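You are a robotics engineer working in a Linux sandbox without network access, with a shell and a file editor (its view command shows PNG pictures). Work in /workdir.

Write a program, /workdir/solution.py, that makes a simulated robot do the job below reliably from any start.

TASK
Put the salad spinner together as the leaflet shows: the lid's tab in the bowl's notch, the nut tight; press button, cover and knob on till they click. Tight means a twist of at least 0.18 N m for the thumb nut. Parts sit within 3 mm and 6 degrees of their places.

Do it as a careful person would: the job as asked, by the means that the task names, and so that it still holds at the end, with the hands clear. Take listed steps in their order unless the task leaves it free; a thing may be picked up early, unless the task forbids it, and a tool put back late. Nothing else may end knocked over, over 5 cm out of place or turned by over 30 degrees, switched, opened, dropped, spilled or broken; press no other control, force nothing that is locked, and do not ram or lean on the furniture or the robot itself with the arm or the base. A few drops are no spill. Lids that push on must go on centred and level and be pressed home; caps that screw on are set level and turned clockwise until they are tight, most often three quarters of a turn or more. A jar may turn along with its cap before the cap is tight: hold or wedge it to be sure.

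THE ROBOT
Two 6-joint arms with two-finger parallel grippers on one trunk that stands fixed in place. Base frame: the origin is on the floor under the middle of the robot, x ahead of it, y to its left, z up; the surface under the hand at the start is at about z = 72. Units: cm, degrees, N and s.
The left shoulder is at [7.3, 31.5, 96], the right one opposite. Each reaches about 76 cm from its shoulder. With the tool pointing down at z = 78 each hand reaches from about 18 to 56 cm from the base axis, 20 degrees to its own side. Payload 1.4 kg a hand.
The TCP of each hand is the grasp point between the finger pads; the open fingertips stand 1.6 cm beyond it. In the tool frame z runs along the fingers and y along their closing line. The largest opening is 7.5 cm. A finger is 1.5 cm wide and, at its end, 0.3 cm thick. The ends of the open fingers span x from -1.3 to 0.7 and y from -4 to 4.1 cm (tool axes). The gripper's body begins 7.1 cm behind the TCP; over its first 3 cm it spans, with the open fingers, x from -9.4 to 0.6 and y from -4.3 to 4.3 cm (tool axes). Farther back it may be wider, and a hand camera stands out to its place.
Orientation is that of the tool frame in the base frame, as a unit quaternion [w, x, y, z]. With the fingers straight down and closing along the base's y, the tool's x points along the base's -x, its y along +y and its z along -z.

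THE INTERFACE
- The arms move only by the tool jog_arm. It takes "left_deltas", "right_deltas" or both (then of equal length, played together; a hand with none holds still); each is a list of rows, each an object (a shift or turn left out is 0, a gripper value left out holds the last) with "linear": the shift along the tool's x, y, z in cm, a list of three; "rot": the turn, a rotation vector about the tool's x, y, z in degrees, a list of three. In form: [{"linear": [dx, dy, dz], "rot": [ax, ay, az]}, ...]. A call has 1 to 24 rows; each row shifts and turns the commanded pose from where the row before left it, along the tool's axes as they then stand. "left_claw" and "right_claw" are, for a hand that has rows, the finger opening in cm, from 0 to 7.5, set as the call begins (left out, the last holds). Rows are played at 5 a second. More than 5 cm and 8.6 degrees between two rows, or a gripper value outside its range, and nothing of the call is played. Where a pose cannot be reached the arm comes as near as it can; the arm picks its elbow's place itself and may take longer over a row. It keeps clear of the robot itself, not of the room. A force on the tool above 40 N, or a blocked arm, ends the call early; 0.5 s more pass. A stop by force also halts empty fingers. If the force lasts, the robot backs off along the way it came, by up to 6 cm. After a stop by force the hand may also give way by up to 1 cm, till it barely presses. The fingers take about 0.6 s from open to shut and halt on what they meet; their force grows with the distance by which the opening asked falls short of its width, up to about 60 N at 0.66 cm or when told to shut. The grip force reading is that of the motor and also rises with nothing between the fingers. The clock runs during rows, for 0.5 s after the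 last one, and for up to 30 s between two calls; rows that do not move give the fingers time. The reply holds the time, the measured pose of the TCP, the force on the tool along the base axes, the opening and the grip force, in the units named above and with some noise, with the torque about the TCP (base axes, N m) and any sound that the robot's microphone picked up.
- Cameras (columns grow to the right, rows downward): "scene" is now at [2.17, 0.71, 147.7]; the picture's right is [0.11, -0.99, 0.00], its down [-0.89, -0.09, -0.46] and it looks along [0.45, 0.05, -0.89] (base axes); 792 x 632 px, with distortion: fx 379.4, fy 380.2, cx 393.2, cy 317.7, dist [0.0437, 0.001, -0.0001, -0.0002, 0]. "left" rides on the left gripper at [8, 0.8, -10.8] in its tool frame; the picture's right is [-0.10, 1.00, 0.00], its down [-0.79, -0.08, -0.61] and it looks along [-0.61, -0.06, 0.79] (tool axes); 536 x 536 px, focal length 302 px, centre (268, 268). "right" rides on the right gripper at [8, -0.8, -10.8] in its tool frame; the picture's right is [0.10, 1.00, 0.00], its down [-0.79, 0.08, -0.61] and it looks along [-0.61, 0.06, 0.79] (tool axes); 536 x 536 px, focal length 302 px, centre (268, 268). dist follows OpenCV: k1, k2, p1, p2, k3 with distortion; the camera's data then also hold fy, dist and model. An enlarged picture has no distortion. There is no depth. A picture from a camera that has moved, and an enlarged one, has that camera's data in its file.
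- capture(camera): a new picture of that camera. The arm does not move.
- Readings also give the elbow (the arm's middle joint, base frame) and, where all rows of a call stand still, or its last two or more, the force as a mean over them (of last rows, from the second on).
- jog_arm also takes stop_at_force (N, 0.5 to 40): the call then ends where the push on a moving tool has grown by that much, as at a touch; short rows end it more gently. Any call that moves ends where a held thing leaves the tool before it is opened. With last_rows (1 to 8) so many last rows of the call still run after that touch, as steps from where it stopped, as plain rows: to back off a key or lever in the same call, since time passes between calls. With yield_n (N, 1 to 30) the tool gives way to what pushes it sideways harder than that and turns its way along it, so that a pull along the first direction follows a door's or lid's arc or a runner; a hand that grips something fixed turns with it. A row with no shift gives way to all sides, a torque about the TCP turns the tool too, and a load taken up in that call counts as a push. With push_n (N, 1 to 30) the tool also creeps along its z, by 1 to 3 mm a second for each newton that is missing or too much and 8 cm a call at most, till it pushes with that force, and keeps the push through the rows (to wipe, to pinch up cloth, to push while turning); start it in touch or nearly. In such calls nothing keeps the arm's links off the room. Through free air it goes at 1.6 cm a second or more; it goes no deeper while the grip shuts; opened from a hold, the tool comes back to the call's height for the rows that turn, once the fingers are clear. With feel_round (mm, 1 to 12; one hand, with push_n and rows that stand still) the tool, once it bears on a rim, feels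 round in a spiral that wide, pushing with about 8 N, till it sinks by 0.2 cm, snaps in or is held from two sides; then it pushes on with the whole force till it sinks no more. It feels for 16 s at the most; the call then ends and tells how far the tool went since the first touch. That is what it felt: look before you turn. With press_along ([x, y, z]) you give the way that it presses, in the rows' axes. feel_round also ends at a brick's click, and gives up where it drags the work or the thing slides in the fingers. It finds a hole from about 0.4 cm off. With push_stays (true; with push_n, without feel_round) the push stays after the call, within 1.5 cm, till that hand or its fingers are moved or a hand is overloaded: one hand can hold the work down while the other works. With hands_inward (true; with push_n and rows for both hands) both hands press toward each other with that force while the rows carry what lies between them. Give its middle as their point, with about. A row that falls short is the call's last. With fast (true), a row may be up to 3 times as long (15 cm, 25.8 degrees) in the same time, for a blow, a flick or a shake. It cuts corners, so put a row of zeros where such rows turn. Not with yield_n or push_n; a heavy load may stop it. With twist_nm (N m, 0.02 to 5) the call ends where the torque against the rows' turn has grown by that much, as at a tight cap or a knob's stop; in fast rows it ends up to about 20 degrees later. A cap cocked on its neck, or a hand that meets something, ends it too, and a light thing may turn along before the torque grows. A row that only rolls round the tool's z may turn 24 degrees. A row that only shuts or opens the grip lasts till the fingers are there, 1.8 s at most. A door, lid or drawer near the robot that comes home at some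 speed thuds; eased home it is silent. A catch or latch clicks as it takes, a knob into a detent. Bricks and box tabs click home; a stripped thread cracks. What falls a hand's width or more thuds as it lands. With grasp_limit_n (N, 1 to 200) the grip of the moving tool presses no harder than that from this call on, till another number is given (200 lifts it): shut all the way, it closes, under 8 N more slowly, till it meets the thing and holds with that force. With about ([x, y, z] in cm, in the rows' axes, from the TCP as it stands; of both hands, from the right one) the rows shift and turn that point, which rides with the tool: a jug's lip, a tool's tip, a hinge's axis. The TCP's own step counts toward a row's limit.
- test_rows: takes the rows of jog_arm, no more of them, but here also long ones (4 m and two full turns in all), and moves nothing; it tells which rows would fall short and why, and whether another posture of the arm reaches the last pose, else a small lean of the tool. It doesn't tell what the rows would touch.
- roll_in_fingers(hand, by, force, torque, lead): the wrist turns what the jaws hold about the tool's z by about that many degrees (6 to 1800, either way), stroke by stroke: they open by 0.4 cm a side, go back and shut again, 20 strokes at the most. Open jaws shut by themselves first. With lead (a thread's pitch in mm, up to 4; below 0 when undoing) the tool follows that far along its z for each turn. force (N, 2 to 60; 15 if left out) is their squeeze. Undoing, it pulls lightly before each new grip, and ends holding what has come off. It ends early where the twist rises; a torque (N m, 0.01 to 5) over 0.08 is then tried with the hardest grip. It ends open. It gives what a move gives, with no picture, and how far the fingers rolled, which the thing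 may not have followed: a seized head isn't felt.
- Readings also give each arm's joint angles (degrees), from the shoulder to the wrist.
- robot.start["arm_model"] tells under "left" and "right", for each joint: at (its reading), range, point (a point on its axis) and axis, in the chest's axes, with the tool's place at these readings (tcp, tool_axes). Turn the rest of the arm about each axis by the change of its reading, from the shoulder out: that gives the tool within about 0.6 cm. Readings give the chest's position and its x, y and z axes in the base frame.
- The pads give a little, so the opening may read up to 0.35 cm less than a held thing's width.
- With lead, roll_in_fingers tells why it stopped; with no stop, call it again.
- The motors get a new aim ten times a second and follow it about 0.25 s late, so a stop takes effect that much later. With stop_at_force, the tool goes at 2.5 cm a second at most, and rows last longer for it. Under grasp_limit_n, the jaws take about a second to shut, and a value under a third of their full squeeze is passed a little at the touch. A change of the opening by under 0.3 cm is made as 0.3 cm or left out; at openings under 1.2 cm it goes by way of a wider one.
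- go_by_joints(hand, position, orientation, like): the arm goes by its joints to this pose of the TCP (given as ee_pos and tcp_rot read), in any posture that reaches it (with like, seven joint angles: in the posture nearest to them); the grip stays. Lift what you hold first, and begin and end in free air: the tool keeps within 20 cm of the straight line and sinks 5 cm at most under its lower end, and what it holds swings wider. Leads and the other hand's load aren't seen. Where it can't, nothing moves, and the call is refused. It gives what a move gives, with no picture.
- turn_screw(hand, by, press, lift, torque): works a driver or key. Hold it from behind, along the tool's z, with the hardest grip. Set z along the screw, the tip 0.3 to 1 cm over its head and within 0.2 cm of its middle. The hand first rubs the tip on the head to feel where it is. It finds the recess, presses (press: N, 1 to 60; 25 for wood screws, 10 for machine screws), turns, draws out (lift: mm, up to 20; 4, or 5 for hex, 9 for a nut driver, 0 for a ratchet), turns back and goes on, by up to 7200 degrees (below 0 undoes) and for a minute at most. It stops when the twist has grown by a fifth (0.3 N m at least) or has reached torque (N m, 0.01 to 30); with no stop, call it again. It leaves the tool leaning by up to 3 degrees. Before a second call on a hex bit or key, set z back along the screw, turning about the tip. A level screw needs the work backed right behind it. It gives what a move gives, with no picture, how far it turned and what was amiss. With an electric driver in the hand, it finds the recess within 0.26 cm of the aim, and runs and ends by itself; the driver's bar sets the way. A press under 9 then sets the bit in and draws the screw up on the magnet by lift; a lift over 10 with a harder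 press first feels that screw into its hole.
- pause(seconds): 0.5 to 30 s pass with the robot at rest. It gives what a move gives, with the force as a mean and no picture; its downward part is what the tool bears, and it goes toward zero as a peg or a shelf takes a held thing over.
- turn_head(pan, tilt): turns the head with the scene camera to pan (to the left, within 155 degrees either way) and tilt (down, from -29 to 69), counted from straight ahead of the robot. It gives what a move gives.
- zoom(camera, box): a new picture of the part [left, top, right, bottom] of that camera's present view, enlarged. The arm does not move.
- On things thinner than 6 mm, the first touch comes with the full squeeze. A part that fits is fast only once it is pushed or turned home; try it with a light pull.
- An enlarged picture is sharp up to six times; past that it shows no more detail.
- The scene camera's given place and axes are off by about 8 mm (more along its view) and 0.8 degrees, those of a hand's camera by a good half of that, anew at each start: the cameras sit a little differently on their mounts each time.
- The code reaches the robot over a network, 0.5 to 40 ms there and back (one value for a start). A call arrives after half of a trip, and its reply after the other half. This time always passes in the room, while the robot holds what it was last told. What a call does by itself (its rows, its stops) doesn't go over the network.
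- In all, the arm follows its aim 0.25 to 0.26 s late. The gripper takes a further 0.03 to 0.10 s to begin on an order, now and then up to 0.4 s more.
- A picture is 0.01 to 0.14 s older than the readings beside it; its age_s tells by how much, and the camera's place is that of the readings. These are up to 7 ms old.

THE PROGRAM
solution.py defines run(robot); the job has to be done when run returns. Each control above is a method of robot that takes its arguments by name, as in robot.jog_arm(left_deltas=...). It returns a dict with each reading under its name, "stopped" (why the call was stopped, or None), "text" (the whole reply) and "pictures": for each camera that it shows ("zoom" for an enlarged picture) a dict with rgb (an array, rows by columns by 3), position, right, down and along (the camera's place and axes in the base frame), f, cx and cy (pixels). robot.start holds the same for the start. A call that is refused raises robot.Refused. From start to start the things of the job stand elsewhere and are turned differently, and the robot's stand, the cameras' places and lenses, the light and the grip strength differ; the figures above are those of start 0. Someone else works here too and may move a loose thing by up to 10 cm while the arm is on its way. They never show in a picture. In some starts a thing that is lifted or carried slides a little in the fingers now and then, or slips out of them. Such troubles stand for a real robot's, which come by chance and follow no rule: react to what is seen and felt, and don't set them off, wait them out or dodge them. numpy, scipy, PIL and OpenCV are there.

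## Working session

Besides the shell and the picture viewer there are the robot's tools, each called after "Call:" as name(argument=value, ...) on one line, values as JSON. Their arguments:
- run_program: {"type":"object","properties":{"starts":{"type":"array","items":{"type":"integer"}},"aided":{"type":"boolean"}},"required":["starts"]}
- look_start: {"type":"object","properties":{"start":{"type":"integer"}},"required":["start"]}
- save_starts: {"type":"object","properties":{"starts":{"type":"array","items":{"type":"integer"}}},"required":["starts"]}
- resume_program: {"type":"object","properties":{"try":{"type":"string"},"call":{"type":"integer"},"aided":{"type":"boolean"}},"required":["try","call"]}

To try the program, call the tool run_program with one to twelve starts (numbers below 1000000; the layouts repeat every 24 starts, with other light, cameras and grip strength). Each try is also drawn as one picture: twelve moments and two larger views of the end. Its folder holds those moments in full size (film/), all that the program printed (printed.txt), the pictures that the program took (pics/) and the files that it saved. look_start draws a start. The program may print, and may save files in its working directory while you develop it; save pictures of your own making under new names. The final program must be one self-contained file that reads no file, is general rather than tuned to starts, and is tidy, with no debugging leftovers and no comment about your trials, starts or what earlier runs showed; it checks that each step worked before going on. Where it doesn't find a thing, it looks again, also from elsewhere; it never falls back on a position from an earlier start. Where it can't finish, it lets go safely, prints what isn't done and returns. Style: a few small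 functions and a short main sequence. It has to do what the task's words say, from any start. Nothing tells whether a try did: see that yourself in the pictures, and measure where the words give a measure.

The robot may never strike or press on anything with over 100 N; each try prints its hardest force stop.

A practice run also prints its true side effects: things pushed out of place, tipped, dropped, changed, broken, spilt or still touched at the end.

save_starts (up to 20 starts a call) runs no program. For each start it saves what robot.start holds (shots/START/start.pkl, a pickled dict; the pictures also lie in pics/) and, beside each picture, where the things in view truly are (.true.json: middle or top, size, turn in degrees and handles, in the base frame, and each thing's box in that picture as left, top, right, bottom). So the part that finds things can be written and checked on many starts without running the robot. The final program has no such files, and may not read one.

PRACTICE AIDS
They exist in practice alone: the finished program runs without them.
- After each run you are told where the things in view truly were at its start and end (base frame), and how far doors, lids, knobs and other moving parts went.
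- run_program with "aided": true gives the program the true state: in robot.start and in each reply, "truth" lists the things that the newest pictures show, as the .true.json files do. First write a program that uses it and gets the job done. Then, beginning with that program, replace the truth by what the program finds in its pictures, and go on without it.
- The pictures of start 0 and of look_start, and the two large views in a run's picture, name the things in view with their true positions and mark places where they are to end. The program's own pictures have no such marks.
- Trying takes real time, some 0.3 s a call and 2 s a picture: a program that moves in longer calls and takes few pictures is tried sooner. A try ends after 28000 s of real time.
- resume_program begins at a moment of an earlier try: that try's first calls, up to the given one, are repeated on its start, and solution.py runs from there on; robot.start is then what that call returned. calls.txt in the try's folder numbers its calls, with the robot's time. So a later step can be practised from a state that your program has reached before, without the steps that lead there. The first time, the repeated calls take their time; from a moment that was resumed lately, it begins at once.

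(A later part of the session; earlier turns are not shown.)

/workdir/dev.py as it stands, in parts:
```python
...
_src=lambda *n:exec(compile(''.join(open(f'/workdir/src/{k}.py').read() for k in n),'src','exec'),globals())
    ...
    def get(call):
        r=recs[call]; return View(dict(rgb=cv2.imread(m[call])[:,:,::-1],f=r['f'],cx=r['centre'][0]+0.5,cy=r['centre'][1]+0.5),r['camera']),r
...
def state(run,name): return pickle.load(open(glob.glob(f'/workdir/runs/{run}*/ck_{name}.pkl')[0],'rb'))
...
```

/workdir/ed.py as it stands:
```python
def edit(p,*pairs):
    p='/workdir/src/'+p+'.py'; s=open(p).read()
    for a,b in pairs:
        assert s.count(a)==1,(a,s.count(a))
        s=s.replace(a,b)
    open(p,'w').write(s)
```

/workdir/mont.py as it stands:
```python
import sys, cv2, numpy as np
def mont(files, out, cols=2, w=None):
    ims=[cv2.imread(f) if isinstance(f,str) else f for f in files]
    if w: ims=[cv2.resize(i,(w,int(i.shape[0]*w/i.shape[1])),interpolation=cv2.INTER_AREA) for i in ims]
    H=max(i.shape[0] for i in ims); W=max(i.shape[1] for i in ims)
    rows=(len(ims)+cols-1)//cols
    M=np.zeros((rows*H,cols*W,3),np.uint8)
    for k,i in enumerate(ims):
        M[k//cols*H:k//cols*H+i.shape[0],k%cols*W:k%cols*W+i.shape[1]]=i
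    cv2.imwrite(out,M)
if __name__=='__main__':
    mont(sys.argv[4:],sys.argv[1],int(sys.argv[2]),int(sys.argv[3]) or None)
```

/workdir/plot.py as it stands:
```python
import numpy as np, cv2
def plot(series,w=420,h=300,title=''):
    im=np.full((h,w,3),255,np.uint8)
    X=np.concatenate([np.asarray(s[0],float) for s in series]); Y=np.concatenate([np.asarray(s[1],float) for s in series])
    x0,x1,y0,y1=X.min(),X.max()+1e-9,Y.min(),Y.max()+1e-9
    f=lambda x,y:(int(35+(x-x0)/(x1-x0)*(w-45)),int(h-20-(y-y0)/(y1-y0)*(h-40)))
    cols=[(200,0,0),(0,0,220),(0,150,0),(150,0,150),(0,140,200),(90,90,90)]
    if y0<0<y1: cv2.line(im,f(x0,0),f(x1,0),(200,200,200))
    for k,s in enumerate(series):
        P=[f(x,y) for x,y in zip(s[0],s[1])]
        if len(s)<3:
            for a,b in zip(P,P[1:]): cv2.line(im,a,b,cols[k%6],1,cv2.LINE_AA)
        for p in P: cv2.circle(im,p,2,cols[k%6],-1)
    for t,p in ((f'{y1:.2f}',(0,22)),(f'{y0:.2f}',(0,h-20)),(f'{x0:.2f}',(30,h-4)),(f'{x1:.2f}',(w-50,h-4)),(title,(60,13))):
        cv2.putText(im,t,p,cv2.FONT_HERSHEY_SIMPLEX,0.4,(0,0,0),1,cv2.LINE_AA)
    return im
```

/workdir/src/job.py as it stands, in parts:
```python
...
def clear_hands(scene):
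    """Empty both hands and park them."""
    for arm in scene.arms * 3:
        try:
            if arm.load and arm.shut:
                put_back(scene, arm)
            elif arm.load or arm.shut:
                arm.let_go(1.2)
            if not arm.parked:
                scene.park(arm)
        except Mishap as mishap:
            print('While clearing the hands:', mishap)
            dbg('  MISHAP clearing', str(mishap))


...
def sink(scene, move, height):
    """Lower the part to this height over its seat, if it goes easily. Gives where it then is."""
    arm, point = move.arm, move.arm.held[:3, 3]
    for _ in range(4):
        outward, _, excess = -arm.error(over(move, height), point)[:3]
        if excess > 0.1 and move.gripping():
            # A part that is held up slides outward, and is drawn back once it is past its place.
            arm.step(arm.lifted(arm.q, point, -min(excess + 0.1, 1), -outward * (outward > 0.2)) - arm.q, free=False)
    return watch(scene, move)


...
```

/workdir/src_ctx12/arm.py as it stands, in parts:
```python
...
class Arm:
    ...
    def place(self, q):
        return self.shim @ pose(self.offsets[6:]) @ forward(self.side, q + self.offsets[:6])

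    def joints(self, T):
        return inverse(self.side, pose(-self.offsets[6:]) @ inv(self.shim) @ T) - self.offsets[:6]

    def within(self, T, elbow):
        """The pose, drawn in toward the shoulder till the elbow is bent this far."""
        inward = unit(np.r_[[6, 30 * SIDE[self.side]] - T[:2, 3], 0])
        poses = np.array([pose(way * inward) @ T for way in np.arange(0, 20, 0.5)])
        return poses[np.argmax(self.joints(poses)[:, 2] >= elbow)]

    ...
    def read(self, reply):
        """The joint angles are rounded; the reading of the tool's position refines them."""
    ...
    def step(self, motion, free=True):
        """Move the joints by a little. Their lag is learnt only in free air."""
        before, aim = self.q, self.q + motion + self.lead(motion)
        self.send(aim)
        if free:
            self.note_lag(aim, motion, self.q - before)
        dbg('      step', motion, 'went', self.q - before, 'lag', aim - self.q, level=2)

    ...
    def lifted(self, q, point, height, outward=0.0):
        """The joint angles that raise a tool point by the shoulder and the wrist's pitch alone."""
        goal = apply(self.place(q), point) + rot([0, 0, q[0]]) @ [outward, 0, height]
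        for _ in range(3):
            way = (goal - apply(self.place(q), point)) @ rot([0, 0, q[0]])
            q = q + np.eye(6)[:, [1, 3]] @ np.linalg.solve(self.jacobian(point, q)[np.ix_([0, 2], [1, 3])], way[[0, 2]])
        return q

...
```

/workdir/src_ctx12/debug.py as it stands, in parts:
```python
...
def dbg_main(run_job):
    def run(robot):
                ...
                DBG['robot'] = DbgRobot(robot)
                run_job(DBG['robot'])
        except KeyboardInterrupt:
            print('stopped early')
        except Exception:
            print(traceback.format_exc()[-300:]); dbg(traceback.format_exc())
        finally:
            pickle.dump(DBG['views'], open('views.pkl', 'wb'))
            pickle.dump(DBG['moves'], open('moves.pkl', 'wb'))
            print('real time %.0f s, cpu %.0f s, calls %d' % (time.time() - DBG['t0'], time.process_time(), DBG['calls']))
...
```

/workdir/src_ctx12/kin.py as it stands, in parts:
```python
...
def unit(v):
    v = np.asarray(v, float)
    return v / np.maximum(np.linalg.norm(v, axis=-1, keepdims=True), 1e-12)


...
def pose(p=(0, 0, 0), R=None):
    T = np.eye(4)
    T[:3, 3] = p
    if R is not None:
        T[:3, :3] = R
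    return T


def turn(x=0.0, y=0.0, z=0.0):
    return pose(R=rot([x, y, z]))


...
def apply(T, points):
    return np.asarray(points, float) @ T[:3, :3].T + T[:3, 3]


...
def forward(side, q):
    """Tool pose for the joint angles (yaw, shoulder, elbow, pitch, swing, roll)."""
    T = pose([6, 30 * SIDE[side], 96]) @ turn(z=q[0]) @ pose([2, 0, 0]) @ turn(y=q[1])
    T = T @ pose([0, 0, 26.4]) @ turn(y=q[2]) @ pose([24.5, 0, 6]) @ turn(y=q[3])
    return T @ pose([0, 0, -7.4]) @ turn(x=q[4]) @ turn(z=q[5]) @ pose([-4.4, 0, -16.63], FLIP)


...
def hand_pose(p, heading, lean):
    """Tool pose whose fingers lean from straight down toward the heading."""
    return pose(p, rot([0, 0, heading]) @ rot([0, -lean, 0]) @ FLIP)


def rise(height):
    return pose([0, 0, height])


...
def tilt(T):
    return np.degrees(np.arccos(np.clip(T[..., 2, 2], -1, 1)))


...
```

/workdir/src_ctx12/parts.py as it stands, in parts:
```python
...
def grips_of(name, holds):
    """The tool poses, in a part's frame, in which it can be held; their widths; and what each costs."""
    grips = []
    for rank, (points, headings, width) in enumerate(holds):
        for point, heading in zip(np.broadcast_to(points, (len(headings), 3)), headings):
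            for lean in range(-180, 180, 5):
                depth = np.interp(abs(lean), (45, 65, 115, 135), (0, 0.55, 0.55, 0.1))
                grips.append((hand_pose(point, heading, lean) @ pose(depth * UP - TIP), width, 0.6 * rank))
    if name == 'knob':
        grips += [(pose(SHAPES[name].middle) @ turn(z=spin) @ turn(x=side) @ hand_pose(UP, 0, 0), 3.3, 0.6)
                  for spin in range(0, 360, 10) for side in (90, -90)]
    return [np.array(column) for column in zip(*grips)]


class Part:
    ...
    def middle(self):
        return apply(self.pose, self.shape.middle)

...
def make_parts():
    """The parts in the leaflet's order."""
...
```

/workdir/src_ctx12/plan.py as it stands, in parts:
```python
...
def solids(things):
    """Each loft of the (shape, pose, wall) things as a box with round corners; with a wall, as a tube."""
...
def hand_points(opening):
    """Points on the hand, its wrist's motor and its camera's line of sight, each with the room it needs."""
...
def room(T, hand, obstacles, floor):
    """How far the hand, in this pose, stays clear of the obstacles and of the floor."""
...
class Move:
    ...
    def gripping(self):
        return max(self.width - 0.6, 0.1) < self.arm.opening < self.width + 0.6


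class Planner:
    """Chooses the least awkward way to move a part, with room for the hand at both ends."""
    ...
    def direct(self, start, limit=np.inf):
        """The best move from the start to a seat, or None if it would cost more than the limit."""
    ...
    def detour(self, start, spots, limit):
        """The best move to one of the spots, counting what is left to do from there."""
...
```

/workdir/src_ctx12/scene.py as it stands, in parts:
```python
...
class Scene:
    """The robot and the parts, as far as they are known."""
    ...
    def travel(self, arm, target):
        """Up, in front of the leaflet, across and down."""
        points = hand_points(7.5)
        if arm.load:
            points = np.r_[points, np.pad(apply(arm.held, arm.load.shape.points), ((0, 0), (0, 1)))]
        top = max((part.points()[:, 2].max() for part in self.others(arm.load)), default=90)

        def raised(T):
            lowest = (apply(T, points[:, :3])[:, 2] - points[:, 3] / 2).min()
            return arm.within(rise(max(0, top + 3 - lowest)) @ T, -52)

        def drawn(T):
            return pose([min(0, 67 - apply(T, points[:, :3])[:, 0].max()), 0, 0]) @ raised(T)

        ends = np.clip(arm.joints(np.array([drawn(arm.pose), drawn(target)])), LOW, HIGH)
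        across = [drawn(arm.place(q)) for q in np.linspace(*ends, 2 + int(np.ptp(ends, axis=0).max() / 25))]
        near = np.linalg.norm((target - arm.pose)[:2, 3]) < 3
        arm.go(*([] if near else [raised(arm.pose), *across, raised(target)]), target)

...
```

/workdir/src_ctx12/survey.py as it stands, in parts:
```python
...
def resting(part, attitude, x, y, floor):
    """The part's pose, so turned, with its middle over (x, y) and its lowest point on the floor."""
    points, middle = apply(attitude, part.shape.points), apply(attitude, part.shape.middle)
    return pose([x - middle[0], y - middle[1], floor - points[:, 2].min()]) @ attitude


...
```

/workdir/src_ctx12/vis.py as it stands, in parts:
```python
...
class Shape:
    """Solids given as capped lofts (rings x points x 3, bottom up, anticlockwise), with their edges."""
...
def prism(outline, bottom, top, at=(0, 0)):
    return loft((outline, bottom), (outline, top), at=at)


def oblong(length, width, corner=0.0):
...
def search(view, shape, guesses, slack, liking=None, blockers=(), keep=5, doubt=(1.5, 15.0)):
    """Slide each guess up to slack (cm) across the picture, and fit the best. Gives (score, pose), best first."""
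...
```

```bash
cd /workdir && for r in runs/058_start* runs/060_start*; do echo -n "${r#runs/} "; grep "plan knob" $r/log.txt | awk '{ if ($6=="home") printf "%s home %s | ", $5, $8; else printf "%s %s %s %s %s c%s | ", $5,$7,$8,$10,$11,$13}'; echo; done; cat an23.py | head -30
```

```text
058_start100 left (33.34 -23.34 t85.0 y-45.0) c2.89 | right home 2.58 | 
058_start101 left (33.00 27.15 t90.0 y-150.0) c3.75 | left home 3.08 | left (33.43 27.09 t90.0 y-165.0) c4.82 | right (33.00 -24.50 t0.0 y135.0) c1.75 | left home 0.04 | 
058_start105 left (29.91 25.07 t90.0 y15.0) c3.37 | left home 2.13 | 
058_start107 left (31.41 -24.93 t90.0 y5.0) c4.27 | right home 1.97 | 
058_start108 left (32.91 25.07 t85.0 y60.0) c4.11 | left (33.33 24.33 t90.0 y45.0) c3.51 | left home 2.48 | 
058_start109 left (32.17 25.43 t90.0 y-60.0) c3.33 | left home 2.58 | 
058_start112 left (31.50 27.15 t90.0 y-90.0) c3.74 | right (31.50 -21.50 t0.0 y165.0) c2.17 | left home 0.06 | 
058_start115 left (32.18 -23.08 t85.0 y-60.0) c3.97 | right home 2.85 | 
058_start116 
058_start121 left (31.50 25.50 t0.0 y165.0) c1.67 | right home 0.06 | 
058_start43 left (31.84 -23.34 t85.0 y-30.0) c3.81 | right home 2.57 | 
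058_start68 
060_start130 left (31.50 25.50 t0.0 y165.0) c1.66 | right home 0.00 | 
060_start131 left (29.91 -24.93 t90.0 y-15.0) c2.86 | right home 2.02 | 
060_start132 left (32.91 25.07 t85.0 y0.0) c3.73 | left home 2.33 | 
060_start133 left (30.07 26.32 t90.0 y-30.0) c3.02 | 
060_start134 left (31.84 -23.34 t85.0 y-45.0) c2.72 | right home 2.47 | 
060_start135 left (31.84 -23.34 t85.0 y-45.0) c3.78 | right home 2.43 | 
060_start136 left (31.36 25.50 t85.0 y60.0) c3.73 | left home 2.06 | 
060_start137 left (34.64 25.54 t5.0 y-165.0) c2.74 | right home 0.14 | 
060_start138 left (33.00 25.50 t0.0 y-180.0) c1.72 | right home 0.07 | 
060_start139 left (32.18 -24.58 t85.0 y-45.0) c4.97 | right home 2.82 | 
060_start140 left (37.40 -0.90 t5.0 y-60.0) c4.82 | right home 0.00 | 
060_start141 left (31.50 27.15 t90.0 y-150.0) c3.88 | left home 2.94 | 
from dev import *
import sys
from multiprocessing import Pool
S=surveys(); K={**pickle.load(open('v/keep0.pkl','rb')),**pickle.load(open('v/keep12.pkl','rb'))}
class A(Arm):
    def __init__(s,side): s.side=side; s.offsets=np.zeros(9); s.shim=np.eye(4)
arms=[A('left'),A('right')]; P=make_parts(); STAND=(Shape(prism(oblong(46,96),80,90,at=(-7.5,0))),np.eye(4),None)
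def lean(G): return np.degrees(np.arccos(-G[2,2]))*np.sign(G[2,0]*-1)
def desc(m): return '%s%d/%d'%(m.arm.side[0],lean(m.start@m.grip),lean(m.goal@m.grip))
def layout(k):
    t0=time.time()
    for n,p in P.items():
        t=S[k]['truth'][NAMES[n]]; T=K[k,n][0].copy(); mid=apply(T,p.shape.middle if n!='crank' else (2.6,0,1.3))
        if n=='bowl': p.pose=pose([55,round((T[1,3]-3)/5)*5+3,72])@turn(z=-90)
        elif not t['tilt']: p.pose=true_poses(n,t)[0]
        else: p.pose=pose(t['centre']-mid)@T
    line=''
    for n,p in list(P.items())[1:]:
        obs=[(q.shape,q.pose,0.5 if q.name in('bowl','basket') else None) for q in P.values() if q is not p]+[STAND]
        seat=P[p.mate].pose@pose(p.seat); goals=[seat@turn(z=a) for a in range(0,360,30 if n=='drive plate' else p.period or 15)]
        pl=Planner(arms,p,goals,obs,np.array([2,0,147.])); start=p.pose; txt=''
        for it in range(4):
            m=pl.direct(start); c0=m.cost if m else np.inf
            if c0>3 and not p.big: m=pl.detour(start,[np.array([35,y,72.8]) for y in (25,0,-25)],c0 if m else pl.plenty+25) or m
            if not m: txt+='--'; break
            if m.home: txt+='%s:%.1f'%(desc(m),m.cost); break
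            txt+=desc(m)+'(%.0f)>'%c0; t=tilt(m.goal); rest=0 if t<45 else p.lying[0]
            start=resting(p,pose(R=rot(unit(np.cross(UP,m.goal[:3,2]))*(rest-t)))@m.goal,*apply(m.goal,p.shape.middle)[:2],72.8)
        if n=="basket" or not m or m.cost>2 or '>' in txt: line+=' %s=%s'%(n.replace(' ','')[:6],txt)
        p.pose=seat
```

```bash
cd /workdir && cat > an63.py <<'E'
from dev import *
import re
for f in sorted(glob.glob('runs/0[456]*_start*/log.txt')):
    L=open(f).read().split('\n')
    for i,l in enumerate(L):
        if 'MISHAP' in l and ('held thing left' in l or 'slipped' in l) and 'clearing' not in l:
            call=int(l.split()[0]); name=l.split('MISHAP ')[1].split(' it ')[0].split(' the ')[0]
            m=[r for r in pickle.load(open(f.replace('log.txt','moves.pkl'),'rb')) if r['call']<=call][-1]
            T=forward(m['side'],m['q'])
            held=[x for x in L[:i] if 'checkpoint held' in x or 'gripped' in x][-1]
            found=[x for x in L[i:] if 'find '+name in x and re.search(r' 0\.[6-9]\d \(',x)][:1]
            print(f[5:17],name,'at',T[:3,3].round(0),'t since grip',int(l.split()[1])-int(held.split()[1]),'->',found and found[0].split(' (')[-1])
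E
python an63.py
```

```text
049_start10/ basket at [48.  4. 92.] t since grip 4 -> 55.76 -21.82 72.79 t0.0 y5.0)
051_start30/ cover at [ 38. -20.  94.] t since grip 4 -> 37.19 -5.06 72.10 t0.1 y36.3)
051_start32/ crank at [ 40. -44.  93.] t since grip 2 -> 32.64 -40.42 72.35 t0.5 y-95.0)
051_start38/ small gear at [39.  9. 79.] t since grip 2 -> 40.62 9.23 72.91 t0.1 y-12.9)
052_start26/ bush at [55.  3. 88.] t since grip 7 -> 57.28 0.16 82.08 t9.3 y2.3)
054_start43/ bush at [55. -7. 86.] t since grip 15 -> 52.81 -7.35 82.93 t9.7 y2.5)
054_start63/ knob at [ 49. -22.  86.] t since grip 20 -> 54.09 -22.03 85.80 t1.4 y-5.2)
058_start100 lid at [54. -9. 89.] t since grip 5 -> 59.48 18.33 73.90 t0.0 y-98.1)
058_start101 crank at [29. -1. 82.] t since grip 10 -> 33.52 4.77 72.28 t0.6 y142.7)
058_start101 knob at [56. 43. 93.] t since grip 3 -> 62.12 45.77 74.29 t86.9 y-79.6)
058_start108 knob at [33. 26. 79.] t since grip 9 -> 39.95 19.94 73.39 t85.0 y100.6)
058_start43/ nut at [ 40. -36.  93.] t since grip 4 -> 59.30 -49.05 72.48 t85.4 y-177.3)
060_start133 knob at [33. 26. 81.] t since grip 7 -> []
060_start134 basket at [ 56. -37.  94.] t since grip 3 -> 57.72 -35.31 72.80 t0.0 y4.1)
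060_start137 cover at [ 46. -26.  78.] t since grip 2 -> 48.95 -25.37 73.03 t0.1 y178.5)
060_start138 large gear at [41. 34. 78.] t since grip 1 -> 42.05 34.63 73.35 t0.2 y61.9)
```

```bash
cd /workdir && cat > an64.py <<'E'
from dev import *
import sys
from multiprocessing import Pool
class A(Arm):
    def __init__(s,side): s.side=side; s.offsets=np.zeros(9); s.shim=np.eye(4)
arms=[A('left'),A('right')]; STAND=(Shape(prism(oblong(50,96),74,96,at=(-7,0))),np.eye(4),None)
def lean(G): return np.degrees(np.arccos(-G[2,2]))*np.sign(G[2,0]*-1)
def desc(m): return '%s%d/%d'%(m.arm.side[0],lean(m.start@m.grip),lean(m.goal@m.grip))
def one(run):
    try: st=state(run,'tight')
    except IndexError: return run
    P=make_parts()
    for n,s in st['parts'].items(): vars(P[n]).update(s)
    p=P['knob']; line=run
    obs=[(q.shape,q.pose,WALLS.get(q.name)) for q in P.values() if q is not p]+[STAND]
    seat=P[p.mate].pose@pose(p.seat); goals=[seat@turn(z=a) for a in range(0,360,15)]
    for X in (31,36,42,46):
        pl=Planner(arms,p,goals,obs,np.array([2,0,147.])); start=p.pose; txt=''
        for it in range(4):
            m=pl.direct(start); c0=m.cost if m else np.inf
            if c0>3: m=pl.detour(start,[np.array([X,y,72.8]) for y in (25,-25)],c0 if m else pl.plenty+25) or m
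            if not m: txt+='--'; break
            if m.home: txt+='%s:%.1f'%(desc(m),m.cost); break
            txt+=desc(m)+'(%.1f)>'%m.cost; t=tilt(m.goal); rest=0 if t<45 else p.lying[0]
            start=resting(p,pose(R=rot(unit(np.cross(UP,m.goal[:3,2]))*(rest-t)))@m.goal,*apply(m.goal,p.shape.middle)[:2],72.8)
        line+=' | %d %s'%(X,txt)
    return line
runs=[r[5:] for r in sorted(glob.glob('runs/058_start*')+glob.glob('runs/060_start*'))]
for l in Pool(2).imap(one,runs): print(l,flush=True)
E
OMP_NUM_THREADS=1 python an64.py
```

```text
058_start100 | 31 l38/40(3.4)>r-41/45:1.7 | 36 l38/40(3.6)>r-41/45:1.4 | 42 l43/50(4.7)>r-41/45:1.5 | 46 l18/-10(12.6)>r49/-30(7.4)>r25/25:0.0
058_start101 | 31 l25/-30(3.4)>l-41/44:0.9 | 36 l43/-40(4.7)>l39/39:0.1 | 42 l-33/50(5.2)>l39/39:0.1 | 46 l-33/50(5.2)>l39/39:0.1
058_start105 | 31 l14/10(3.0)>l-41/44:0.8 | 36 l14/10(3.5)>l-41/44:1.0 | 42 l14/10(4.3)>l-41/44:1.4 | 46 l14/10(5.3)>l-41/44:1.9
058_start107 | 31 l19/40(4.3)>r-36/49:2.0 | 36 l42/-40(4.6)>r40/39:0.1 | 42 l-37/49:4.7 | 46 l-37/49:4.7
058_start108 | 31 l27/-29(3.7)>l-41/44:1.5 | 36 l14/10(5.2)>l-41/44:1.0 | 42 l27/0(5.5)>l-41/44:3.2 | 46 l27/10(7.0)>l-37/49:4.7
058_start109 | 31 l7/9(2.6)>l-41/44:0.7 | 36 l7/9(3.6)>l-41/44:1.1 | 42 l7/9(4.3)>l-41/44:1.5 | 46 l7/9(5.4)>l-41/44:2.0
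058_start112 | 31 l27/-29(3.7)>l-41/45:1.5 | 36 l-34/49(4.7)>r25/24:0.0 | 42 l-34/49(4.8)>l39/40:0.1 | 46 l-34/49(4.8)>l39/40:0.1
058_start115 | 31 l13/40(3.5)>r-41/44:0.6 | 36 l39/40(4.4)>r-41/44:1.4 | 42 l44/50(5.7)>r-41/44:1.4 | 46 l13/-10(8.0)>l-37/49:5.2
058_start116
058_start121 | 31 l47/-40(1.7)>r35/34:0.0 | 36 l47/-40(2.0)>r40/39:0.1 | 42 l47/-30(2.6)>l39/40:0.1 | 46 l47/-30(3.1)>l39/40:0.1
058_start43 | 31 l41/40(4.2)>r-41/44:1.7 | 36 l41/40(4.4)>r-41/44:1.4 | 42 l45/50(5.6)>r-40/44:1.4 | 46 l16/-10(6.5)>l-38/49:3.8
058_start68
060_start130 | 31 l45/-40(1.7)>r35/35:0.0 | 36 l45/-40(2.0)>r40/40:0.1 | 42 l45/-30(3.8)>l44/44:1.4 | 46 l45/-30(4.4)>l44/44:1.4
060_start131 | 31 l42/-40(4.3)>r34/35:0.0 | 36 l-37/49:4.4 | 42 l-37/49:4.4 | 46 l-37/49:4.4
060_start132 | 31 l22/-29(5.2)>l-36/49:2.9 | 36 l22/-19(5.3)>r46/-40(2.2)>r29/30:0.0 | 42 l22/-9(6.5)>r47/-30(2.8)>r29/30:0.0 | 46 l42/10(8.3)>l43/-40(3.6)>l25/24:0.0
060_start133 | 31 l7/9(2.6)>l-41/44:0.7 | 36 l7/9(3.6)>l-41/44:1.1 | 42 l7/9(4.4)>l-41/44:1.5 | 46 l7/9(5.4)>l-41/44:2.0
060_start134 | 31 l38/40(3.3)>r-41/44:1.7 | 36 l14/10(8.0)>l-41/40(2.6)>r40/39:0.1 | 42 l14/10(8.7)>r47/-40(2.9)>r19/19:0.0 | 46 l19/19(12.8)>l-15/50(11.2)>r50/50(5.3)>r25/24:0.0
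060_start135 | 31 l42/40(4.4)>r-41/44:1.7 | 36 l42/40(4.6)>r-41/44:1.4 | 42 l47/50(5.6)>r-40/44:1.4 | 46 l40/-10(12.0)>r49/-30(7.3)>r25/24:0.0/workdir/an64.py:7: RuntimeWarning: invalid value encountered in arccos
  def lean(G): return np.degrees(np.arccos(-G[2,2]))*np.sign(G[2,0]*-1)
multiprocessing.pool.RemoteTraceback: 
"""
Traceback (most recent call last):
  File "/workdir/an64.py", line 24, in one
    txt+=desc(m)+'(%.1f)>'%m.cost; t=tilt(m.goal); rest=0 if t<45 else p.lying[0]
         ~~~~^^^
  File "/workdir/an64.py", line 8, in desc
    def desc(m): return '%s%d/%d'%(m.arm.side[0],lean(m.start@m.grip),lean(m.goal@m.grip))
                        ~~~~~~~~~^~~~~~~~~~~~~~~~~~~~~~~~~~~~~~~~~~~~~~~~~~~~~~~~~~~~~~~~~
ValueError: cannot convert float NaN to integer
"""

The above exception was the direct cause of the following exception:

Traceback (most recent call last):
  File "/workdir/an64.py", line 29, in <module>
    for l in Pool(2).imap(one,runs): print(l,flush=True)
             ~~~~~~~~~~~~^^^^^^^^^^
ValueError: cannot convert float NaN to integer
```

```bash
cd /workdir && grep -H "want 1.76" runs/0[456]*_start*/log.txt | sed 's/runs\///; s/\/log.txt: */ /' | cut -c1-60; echo; grep -h "gripped" runs/0[56]*_start*/log.txt | awk '{d=$4-$6; k=$6; n[k]++; if (d>0.3||d<-0.45) bad[k]++} END {for (k in n) print k, n[k], bad[k]+0}' | sort -n; grep -n "^TIP" src/*.py; sed -n 30,60p an23.py
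```

```text
044_start2 332  337   gripped 1.69 want 1.76 [-0.27 -0.01 -0
051_start30 330  331   gripped 1.66 want 1.76 [ 0.04 -0.06 -
052_start54 294  310   gripped 1.63 want 1.76 [-0.14 -0.06 -
052_start60 307  333   gripped 1.66 want 1.76 [-0.15 -0.03 -
054_start26 379  396   gripped 1.69 want 1.76 [-0.03  0.04 -
054_start54 292  312   gripped 1.63 want 1.76 [-0.14 -0.05 -
058_start108 342  409   gripped 2.45 want 1.76 [ 0.08 -0.01 
058_start108 370  449   gripped 2.48 want 1.76 [-0.07 -0.01 
060_start132 327  341   gripped 2.44 want 1.76 [-0.05 -0.03 
060_start132 350  371   gripped 2.44 want 1.76 [ 0.11 -0.01 
060_start132 374  401   gripped 0.00 want 1.76 [-0.47 -0.06 
060_start140 391  458   gripped 1.63 want 1.76 [ 0.05 -0.01 

0.46 64 0
0.76 59 0
0.80 87 0
1.54 63 0
1.76 11 5
2.04 65 0
2.40 80 1
2.60 136 0
2.80 67 0
3.00 18 0
3.20 89 0
3.30 11 0
5.80 115 0
src/models.py:5:TIP = np.array([0.2, 0, 1.44])
src/scene.py:10:TIPPED = [rise(0.67 * share) @ turn(y=17 * share) for share in (0, 0.5, 1)]
        p.pose=seat
    return '%2d y%3d %3.0fs'%(k,P['bowl'].pose[1,3],time.time()-t0)+line
if __name__=='__main__':
    with Pool(2) as pool:
        for l in pool.map(layout,sorted(S)): print(l)
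```

```bash
cd /workdir && for r in 044_start2 051_start30 052_start54 052_start60 054_start26 054_start54 060_start140; do grep -B40 "want 1.76" runs/$r/log.txt | grep "plan small" | tail -1 | sed 's/.*cost/cost/' | awk -v r=$r '{print r, $2, $(NF-3), $(NF-2), $(NF-1), $NF}'; done
```

```text
044_start2 1.91 [-0.39 0.39 2.5 ]
051_start30 1.44 grip [-0.57 -0.33 2.44]
052_start54 1.43 grip [-0.67 -0.39 2.38]
052_start60 11.38 grip [-0.84 0.22 1.43]
054_start26 2.12 [-0.39 0.39 2.5 ]
054_start54 1.41 grip [-0.67 -0.39 2.38]
060_start140 1.38 grip [-0.67 -0.39 2.38]
```

```bash
cd /workdir && python - <<'E'
from ed import edit
edit('parts',('''    for rank, (points, headings, width) in enumerate(holds):
        for point, heading in zip(np.broadcast_to(points, (len(headings), 3)), headings):
            for lean in range(-180, 180, 5):
''','''    for rank, (points, headings, width) in enumerate(holds):
        # Fingers that lean far would catch the small gear's teeth before its short hub.
        leans = range(-30, 31, 5) if name == 'small gear' and width < 2 else range(-180, 180, 5)
        for point, heading in zip(np.broadcast_to(points, (len(headings), 3)), headings):
            for lean in leans:
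'''))
edit('job',('''        if excess > 0.1 and move.gripping():
            # A part that is held up slides outward, and is drawn back once it is past its place.
            arm.step(arm.lifted(arm.q, point, -min(excess + 0.1, 1), -outward * (outward > 0.2)) - arm.q, free=False)
''','''        if excess > 0.1 and move.gripping():
            # A part that is held up slides outward; once past its place, it is eased off and drawn back.
            way = (0.05, -outward) if outward > 0.25 else (-min(excess + 0.1, 1), 0)
            arm.step(arm.lifted(arm.q, point, *way) - arm.q, free=False)
'''))
edit('scene',('''        """Up, in front of the leaflet, across and down."""
        points = hand_points(7.5)
        if arm.load:
            points = np.r_[points, np.pad(apply(arm.held, arm.load.shape.points), ((0, 0), (0, 1)))]
        top = max((part.points()[:, 2].max() for part in self.others(arm.load)), default=90)

        def raised(T):
            lowest = (apply(T, points[:, :3])[:, 2] - points[:, 3] / 2).min()
            return arm.within(rise(max(0, top + 3 - lowest)) @ T, -52)

        def drawn(T):
            return pose([min(0, 67 - apply(T, points[:, :3])[:, 0].max()), 0, 0]) @ raised(T)

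        ends = np.clip(arm.joints(np.array([drawn(arm.pose), drawn(target)])), LOW, HIGH)
        across = [drawn(arm.place(q)) for q in np.linspace(*ends, 2 + int(np.ptp(ends, axis=0).max() / 25))]
''','''        """Up, in front of the leaflet, across and down. Small parts, which roll if they drop, are carried low."""
        points, others = hand_points(7.5), self.others(arm.load)
        slope, stride = (2, 7) if arm.load and not arm.load.big else (0, 25)
        if arm.load:
            points = np.r_[points, np.pad(apply(arm.held, arm.load.shape.points), ((0, 0), (0, 1)))]
        things = np.array([[*part.middle()[:2], part.shape.radius, part.points()[:, 2].max()] for part in others]
                          + [[0, 0, 999, BOARD if others else 90]])

        def raised(T):
            hand = apply(T, points[:, :3])
            gaps = np.linalg.norm(hand[:, None, :2] - things[:, :2], axis=2) - things[:, 2] - points[:, 3:]
            tops = (things[:, 3] - slope * np.maximum(gaps - 5, 0)).max(1)
            return arm.within(rise(max(0, *tops + 3 + points[:, 3] / 2 - hand[:, 2])) @ T, -52)

        def drawn(T):
            return raised(pose([min(0, 67 - apply(T, points[:, :3])[:, 0].max()), 0, 0]) @ T)

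        ends = np.clip(arm.joints(np.array([drawn(arm.pose), drawn(target)])), LOW, HIGH)
        across = [drawn(arm.place(q)) for q in np.linspace(*ends, 2 + int(np.ptp(ends, axis=0).max() / stride))]
'''))
E
cat > an65.py <<'E'
# offline check of travel paths with a load, from 'held' checkpoints
from dev import *
from dev import _src
import dev,sys
for n in ('dbg','dbg_begin','dbg_view'): setattr(dev,n,lambda *a,**k:None)
_src('scene'); from dev import *
class A(Arm):
    def __init__(s,side): s.side=side; s.load=None
    def go(s,*t): s.path=t
for f in sorted(glob.glob('runs/060_start*/ck_held_*.pkl')+glob.glob('runs/058_start*/ck_held_*.pkl'))[int(sys.argv[1])::2]:
    st=pickle.load(open(f,'rb')); sc=Scene.__new__(Scene); sc.parts=make_parts()
    for n,s in st['parts'].items(): vars(sc.parts[n]).update(s)
    n,side,grip,width,goal,start,home=st['move']; arm=A(side); vars(arm).update(st['arms'][side=='right']); arm.load=part=sc.parts[n]
    out=''
    for label,target in (('seat',rise(part.gates[0][0]+1.5)@goal@inv(arm.held)),*[('spot',hand_pose((32,y,77.5),np.degrees(np.arctan2(y-30*SIDE[side],26)),20)) for y in (25,-25) if not part.big]):
        t0=time.time(); sc.travel(arm,target); dt=time.time()-t0
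        Q=[arm.q]+[np.clip(arm.joints(T),LOW,HIGH) for T in arm.path]
        obs=solids([(q.shape,q.pose,None) for q in sc.others(part)])
        pts=np.r_[hand_points(width),np.pad(apply(arm.held,part.shape.points),((0,0),(0,1)))]
        poses=[arm.place(q) for a,b in zip(Q[1:-2],Q[2:-1]) for q in np.linspace(a,b,4)]
        gap=min(room(T,pts,obs,BOARD) for T in poses); zs=[apply(T@arm.held,part.shape.points)[:,2].min()-72 for T in poses]
        xmax=max(apply(T,pts[:,:3])[:,0].max() for T in poses)
        out+=' | %s gap %.1f z %.0f/%.0f/%.0f n%d x%.0f'%(label,gap,zs[0],np.mean(zs),max(zs),len(Q),xmax)
    print(f[5:17],n,side[0],out,'%.2fs'%dt,flush=True)
E
(python an65.py 0 > /tmp/a1.txt & python an65.py 1 > /tmp/a2.txt; wait); cat /tmp/a1.txt /tmp/a2.txt > /tmp/a.txt; wc -l /tmp/a.txt; grep "060_start13[0-1]" /tmp/a.txt | sort; echo; grep -E "gap (-|0|1)" /tmp/a.txt | head -20; grep -E " x(6[89]|7)" /tmp/a.txt | head
```

```text
21 /tmp/a.txt

058_start100 lid l  | seat gap 3.5 z 16/16/16 n7 x68 0.01s
058_start100 drive plate r  | seat gap 3.0 z 13/13/13 n7 x70 0.01sTraceback (most recent call last):
  File "/workdir/an65.py", line 21, in <module>
    gap=min(room(T,pts,obs,BOARD) for T in poses); zs=[apply(T@arm.held,part.shape.points)[:,2].min()-72 for T in poses]
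ValueError: min() iterable argument is empty
Traceback (most recent call last):
  File "/workdir/an65.py", line 21, in <module>
    gap=min(room(T,pts,obs,BOARD) for T in poses); zs=[apply(T@arm.held,part.shape.points)[:,2].min()-72 for T in poses]
ValueError: min() iterable argument is empty
```

```bash
cd /workdir && cat an65.py && wc -l src/*.py
```

```text
# offline check of travel paths with a load, from 'held' checkpoints
from dev import *
from dev import _src
import dev,sys
for n in ('dbg','dbg_begin','dbg_view'): setattr(dev,n,lambda *a,**k:None)
_src('scene'); from dev import *
class A(Arm):
    def __init__(s,side): s.side=side; s.load=None
    def go(s,*t): s.path=t
for f in sorted(glob.glob('runs/060_start*/ck_held_*.pkl')+glob.glob('runs/058_start*/ck_held_*.pkl'))[int(sys.argv[1])::2]:
    st=pickle.load(open(f,'rb')); sc=Scene.__new__(Scene); sc.parts=make_parts()
    for n,s in st['parts'].items(): vars(sc.parts[n]).update(s)
    n,side,grip,width,goal,start,home=st['move']; arm=A(side); vars(arm).update(st['arms'][side=='right']); arm.load=part=sc.parts[n]
    out=''
    for label,target in (('seat',rise(part.gates[0][0]+1.5)@goal@inv(arm.held)),*[('spot',hand_pose((32,y,77.5),np.degrees(np.arctan2(y-30*SIDE[side],26)),20)) for y in (25,-25) if not part.big]):
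        t0=time.time(); sc.travel(arm,target); dt=time.time()-t0
        Q=[arm.q]+[np.clip(arm.joints(T),LOW,HIGH) for T in arm.path]
        obs=solids([(q.shape,q.pose,None) for q in sc.others(part)])
        pts=np.r_[hand_points(width),np.pad(apply(arm.held,part.shape.points),((0,0),(0,1)))]
        poses=[arm.place(q) for a,b in zip(Q[1:-2],Q[2:-1]) for q in np.linspace(a,b,4)]
        gap=min(room(T,pts,obs,BOARD) for T in poses); zs=[apply(T@arm.held,part.shape.points)[:,2].min()-72 for T in poses]
        xmax=max(apply(T,pts[:,:3])[:,0].max() for T in poses)
        out+=' | %s gap %.1f z %.0f/%.0f/%.0f n%d x%.0f'%(label,gap,zs[0],np.mean(zs),max(zs),len(Q),xmax)
    print(f[5:17],n,side[0],out,'%.2fs'%dt,flush=True)
   326 src/arm.py
   124 src/debug.py
    13 src/exp1.py
    32 src/exp2.py
    12 src/exp3.py
    25 src/exp4.py
    16 src/exp5.py
    11 src/exp_a.py
    22 src/exp_base.py
    30 src/exp_ins.py
    11 src/exp_put.py
    12 src/exp_t.py
   464 src/job.py
   113 src/kin.py
    81 src/models.py
    26 src/params.py
   126 src/parts.py
   194 src/plan.py
   280 src/scene.py
   131 src/survey.py
   227 src/vis.py
  2276 total
```

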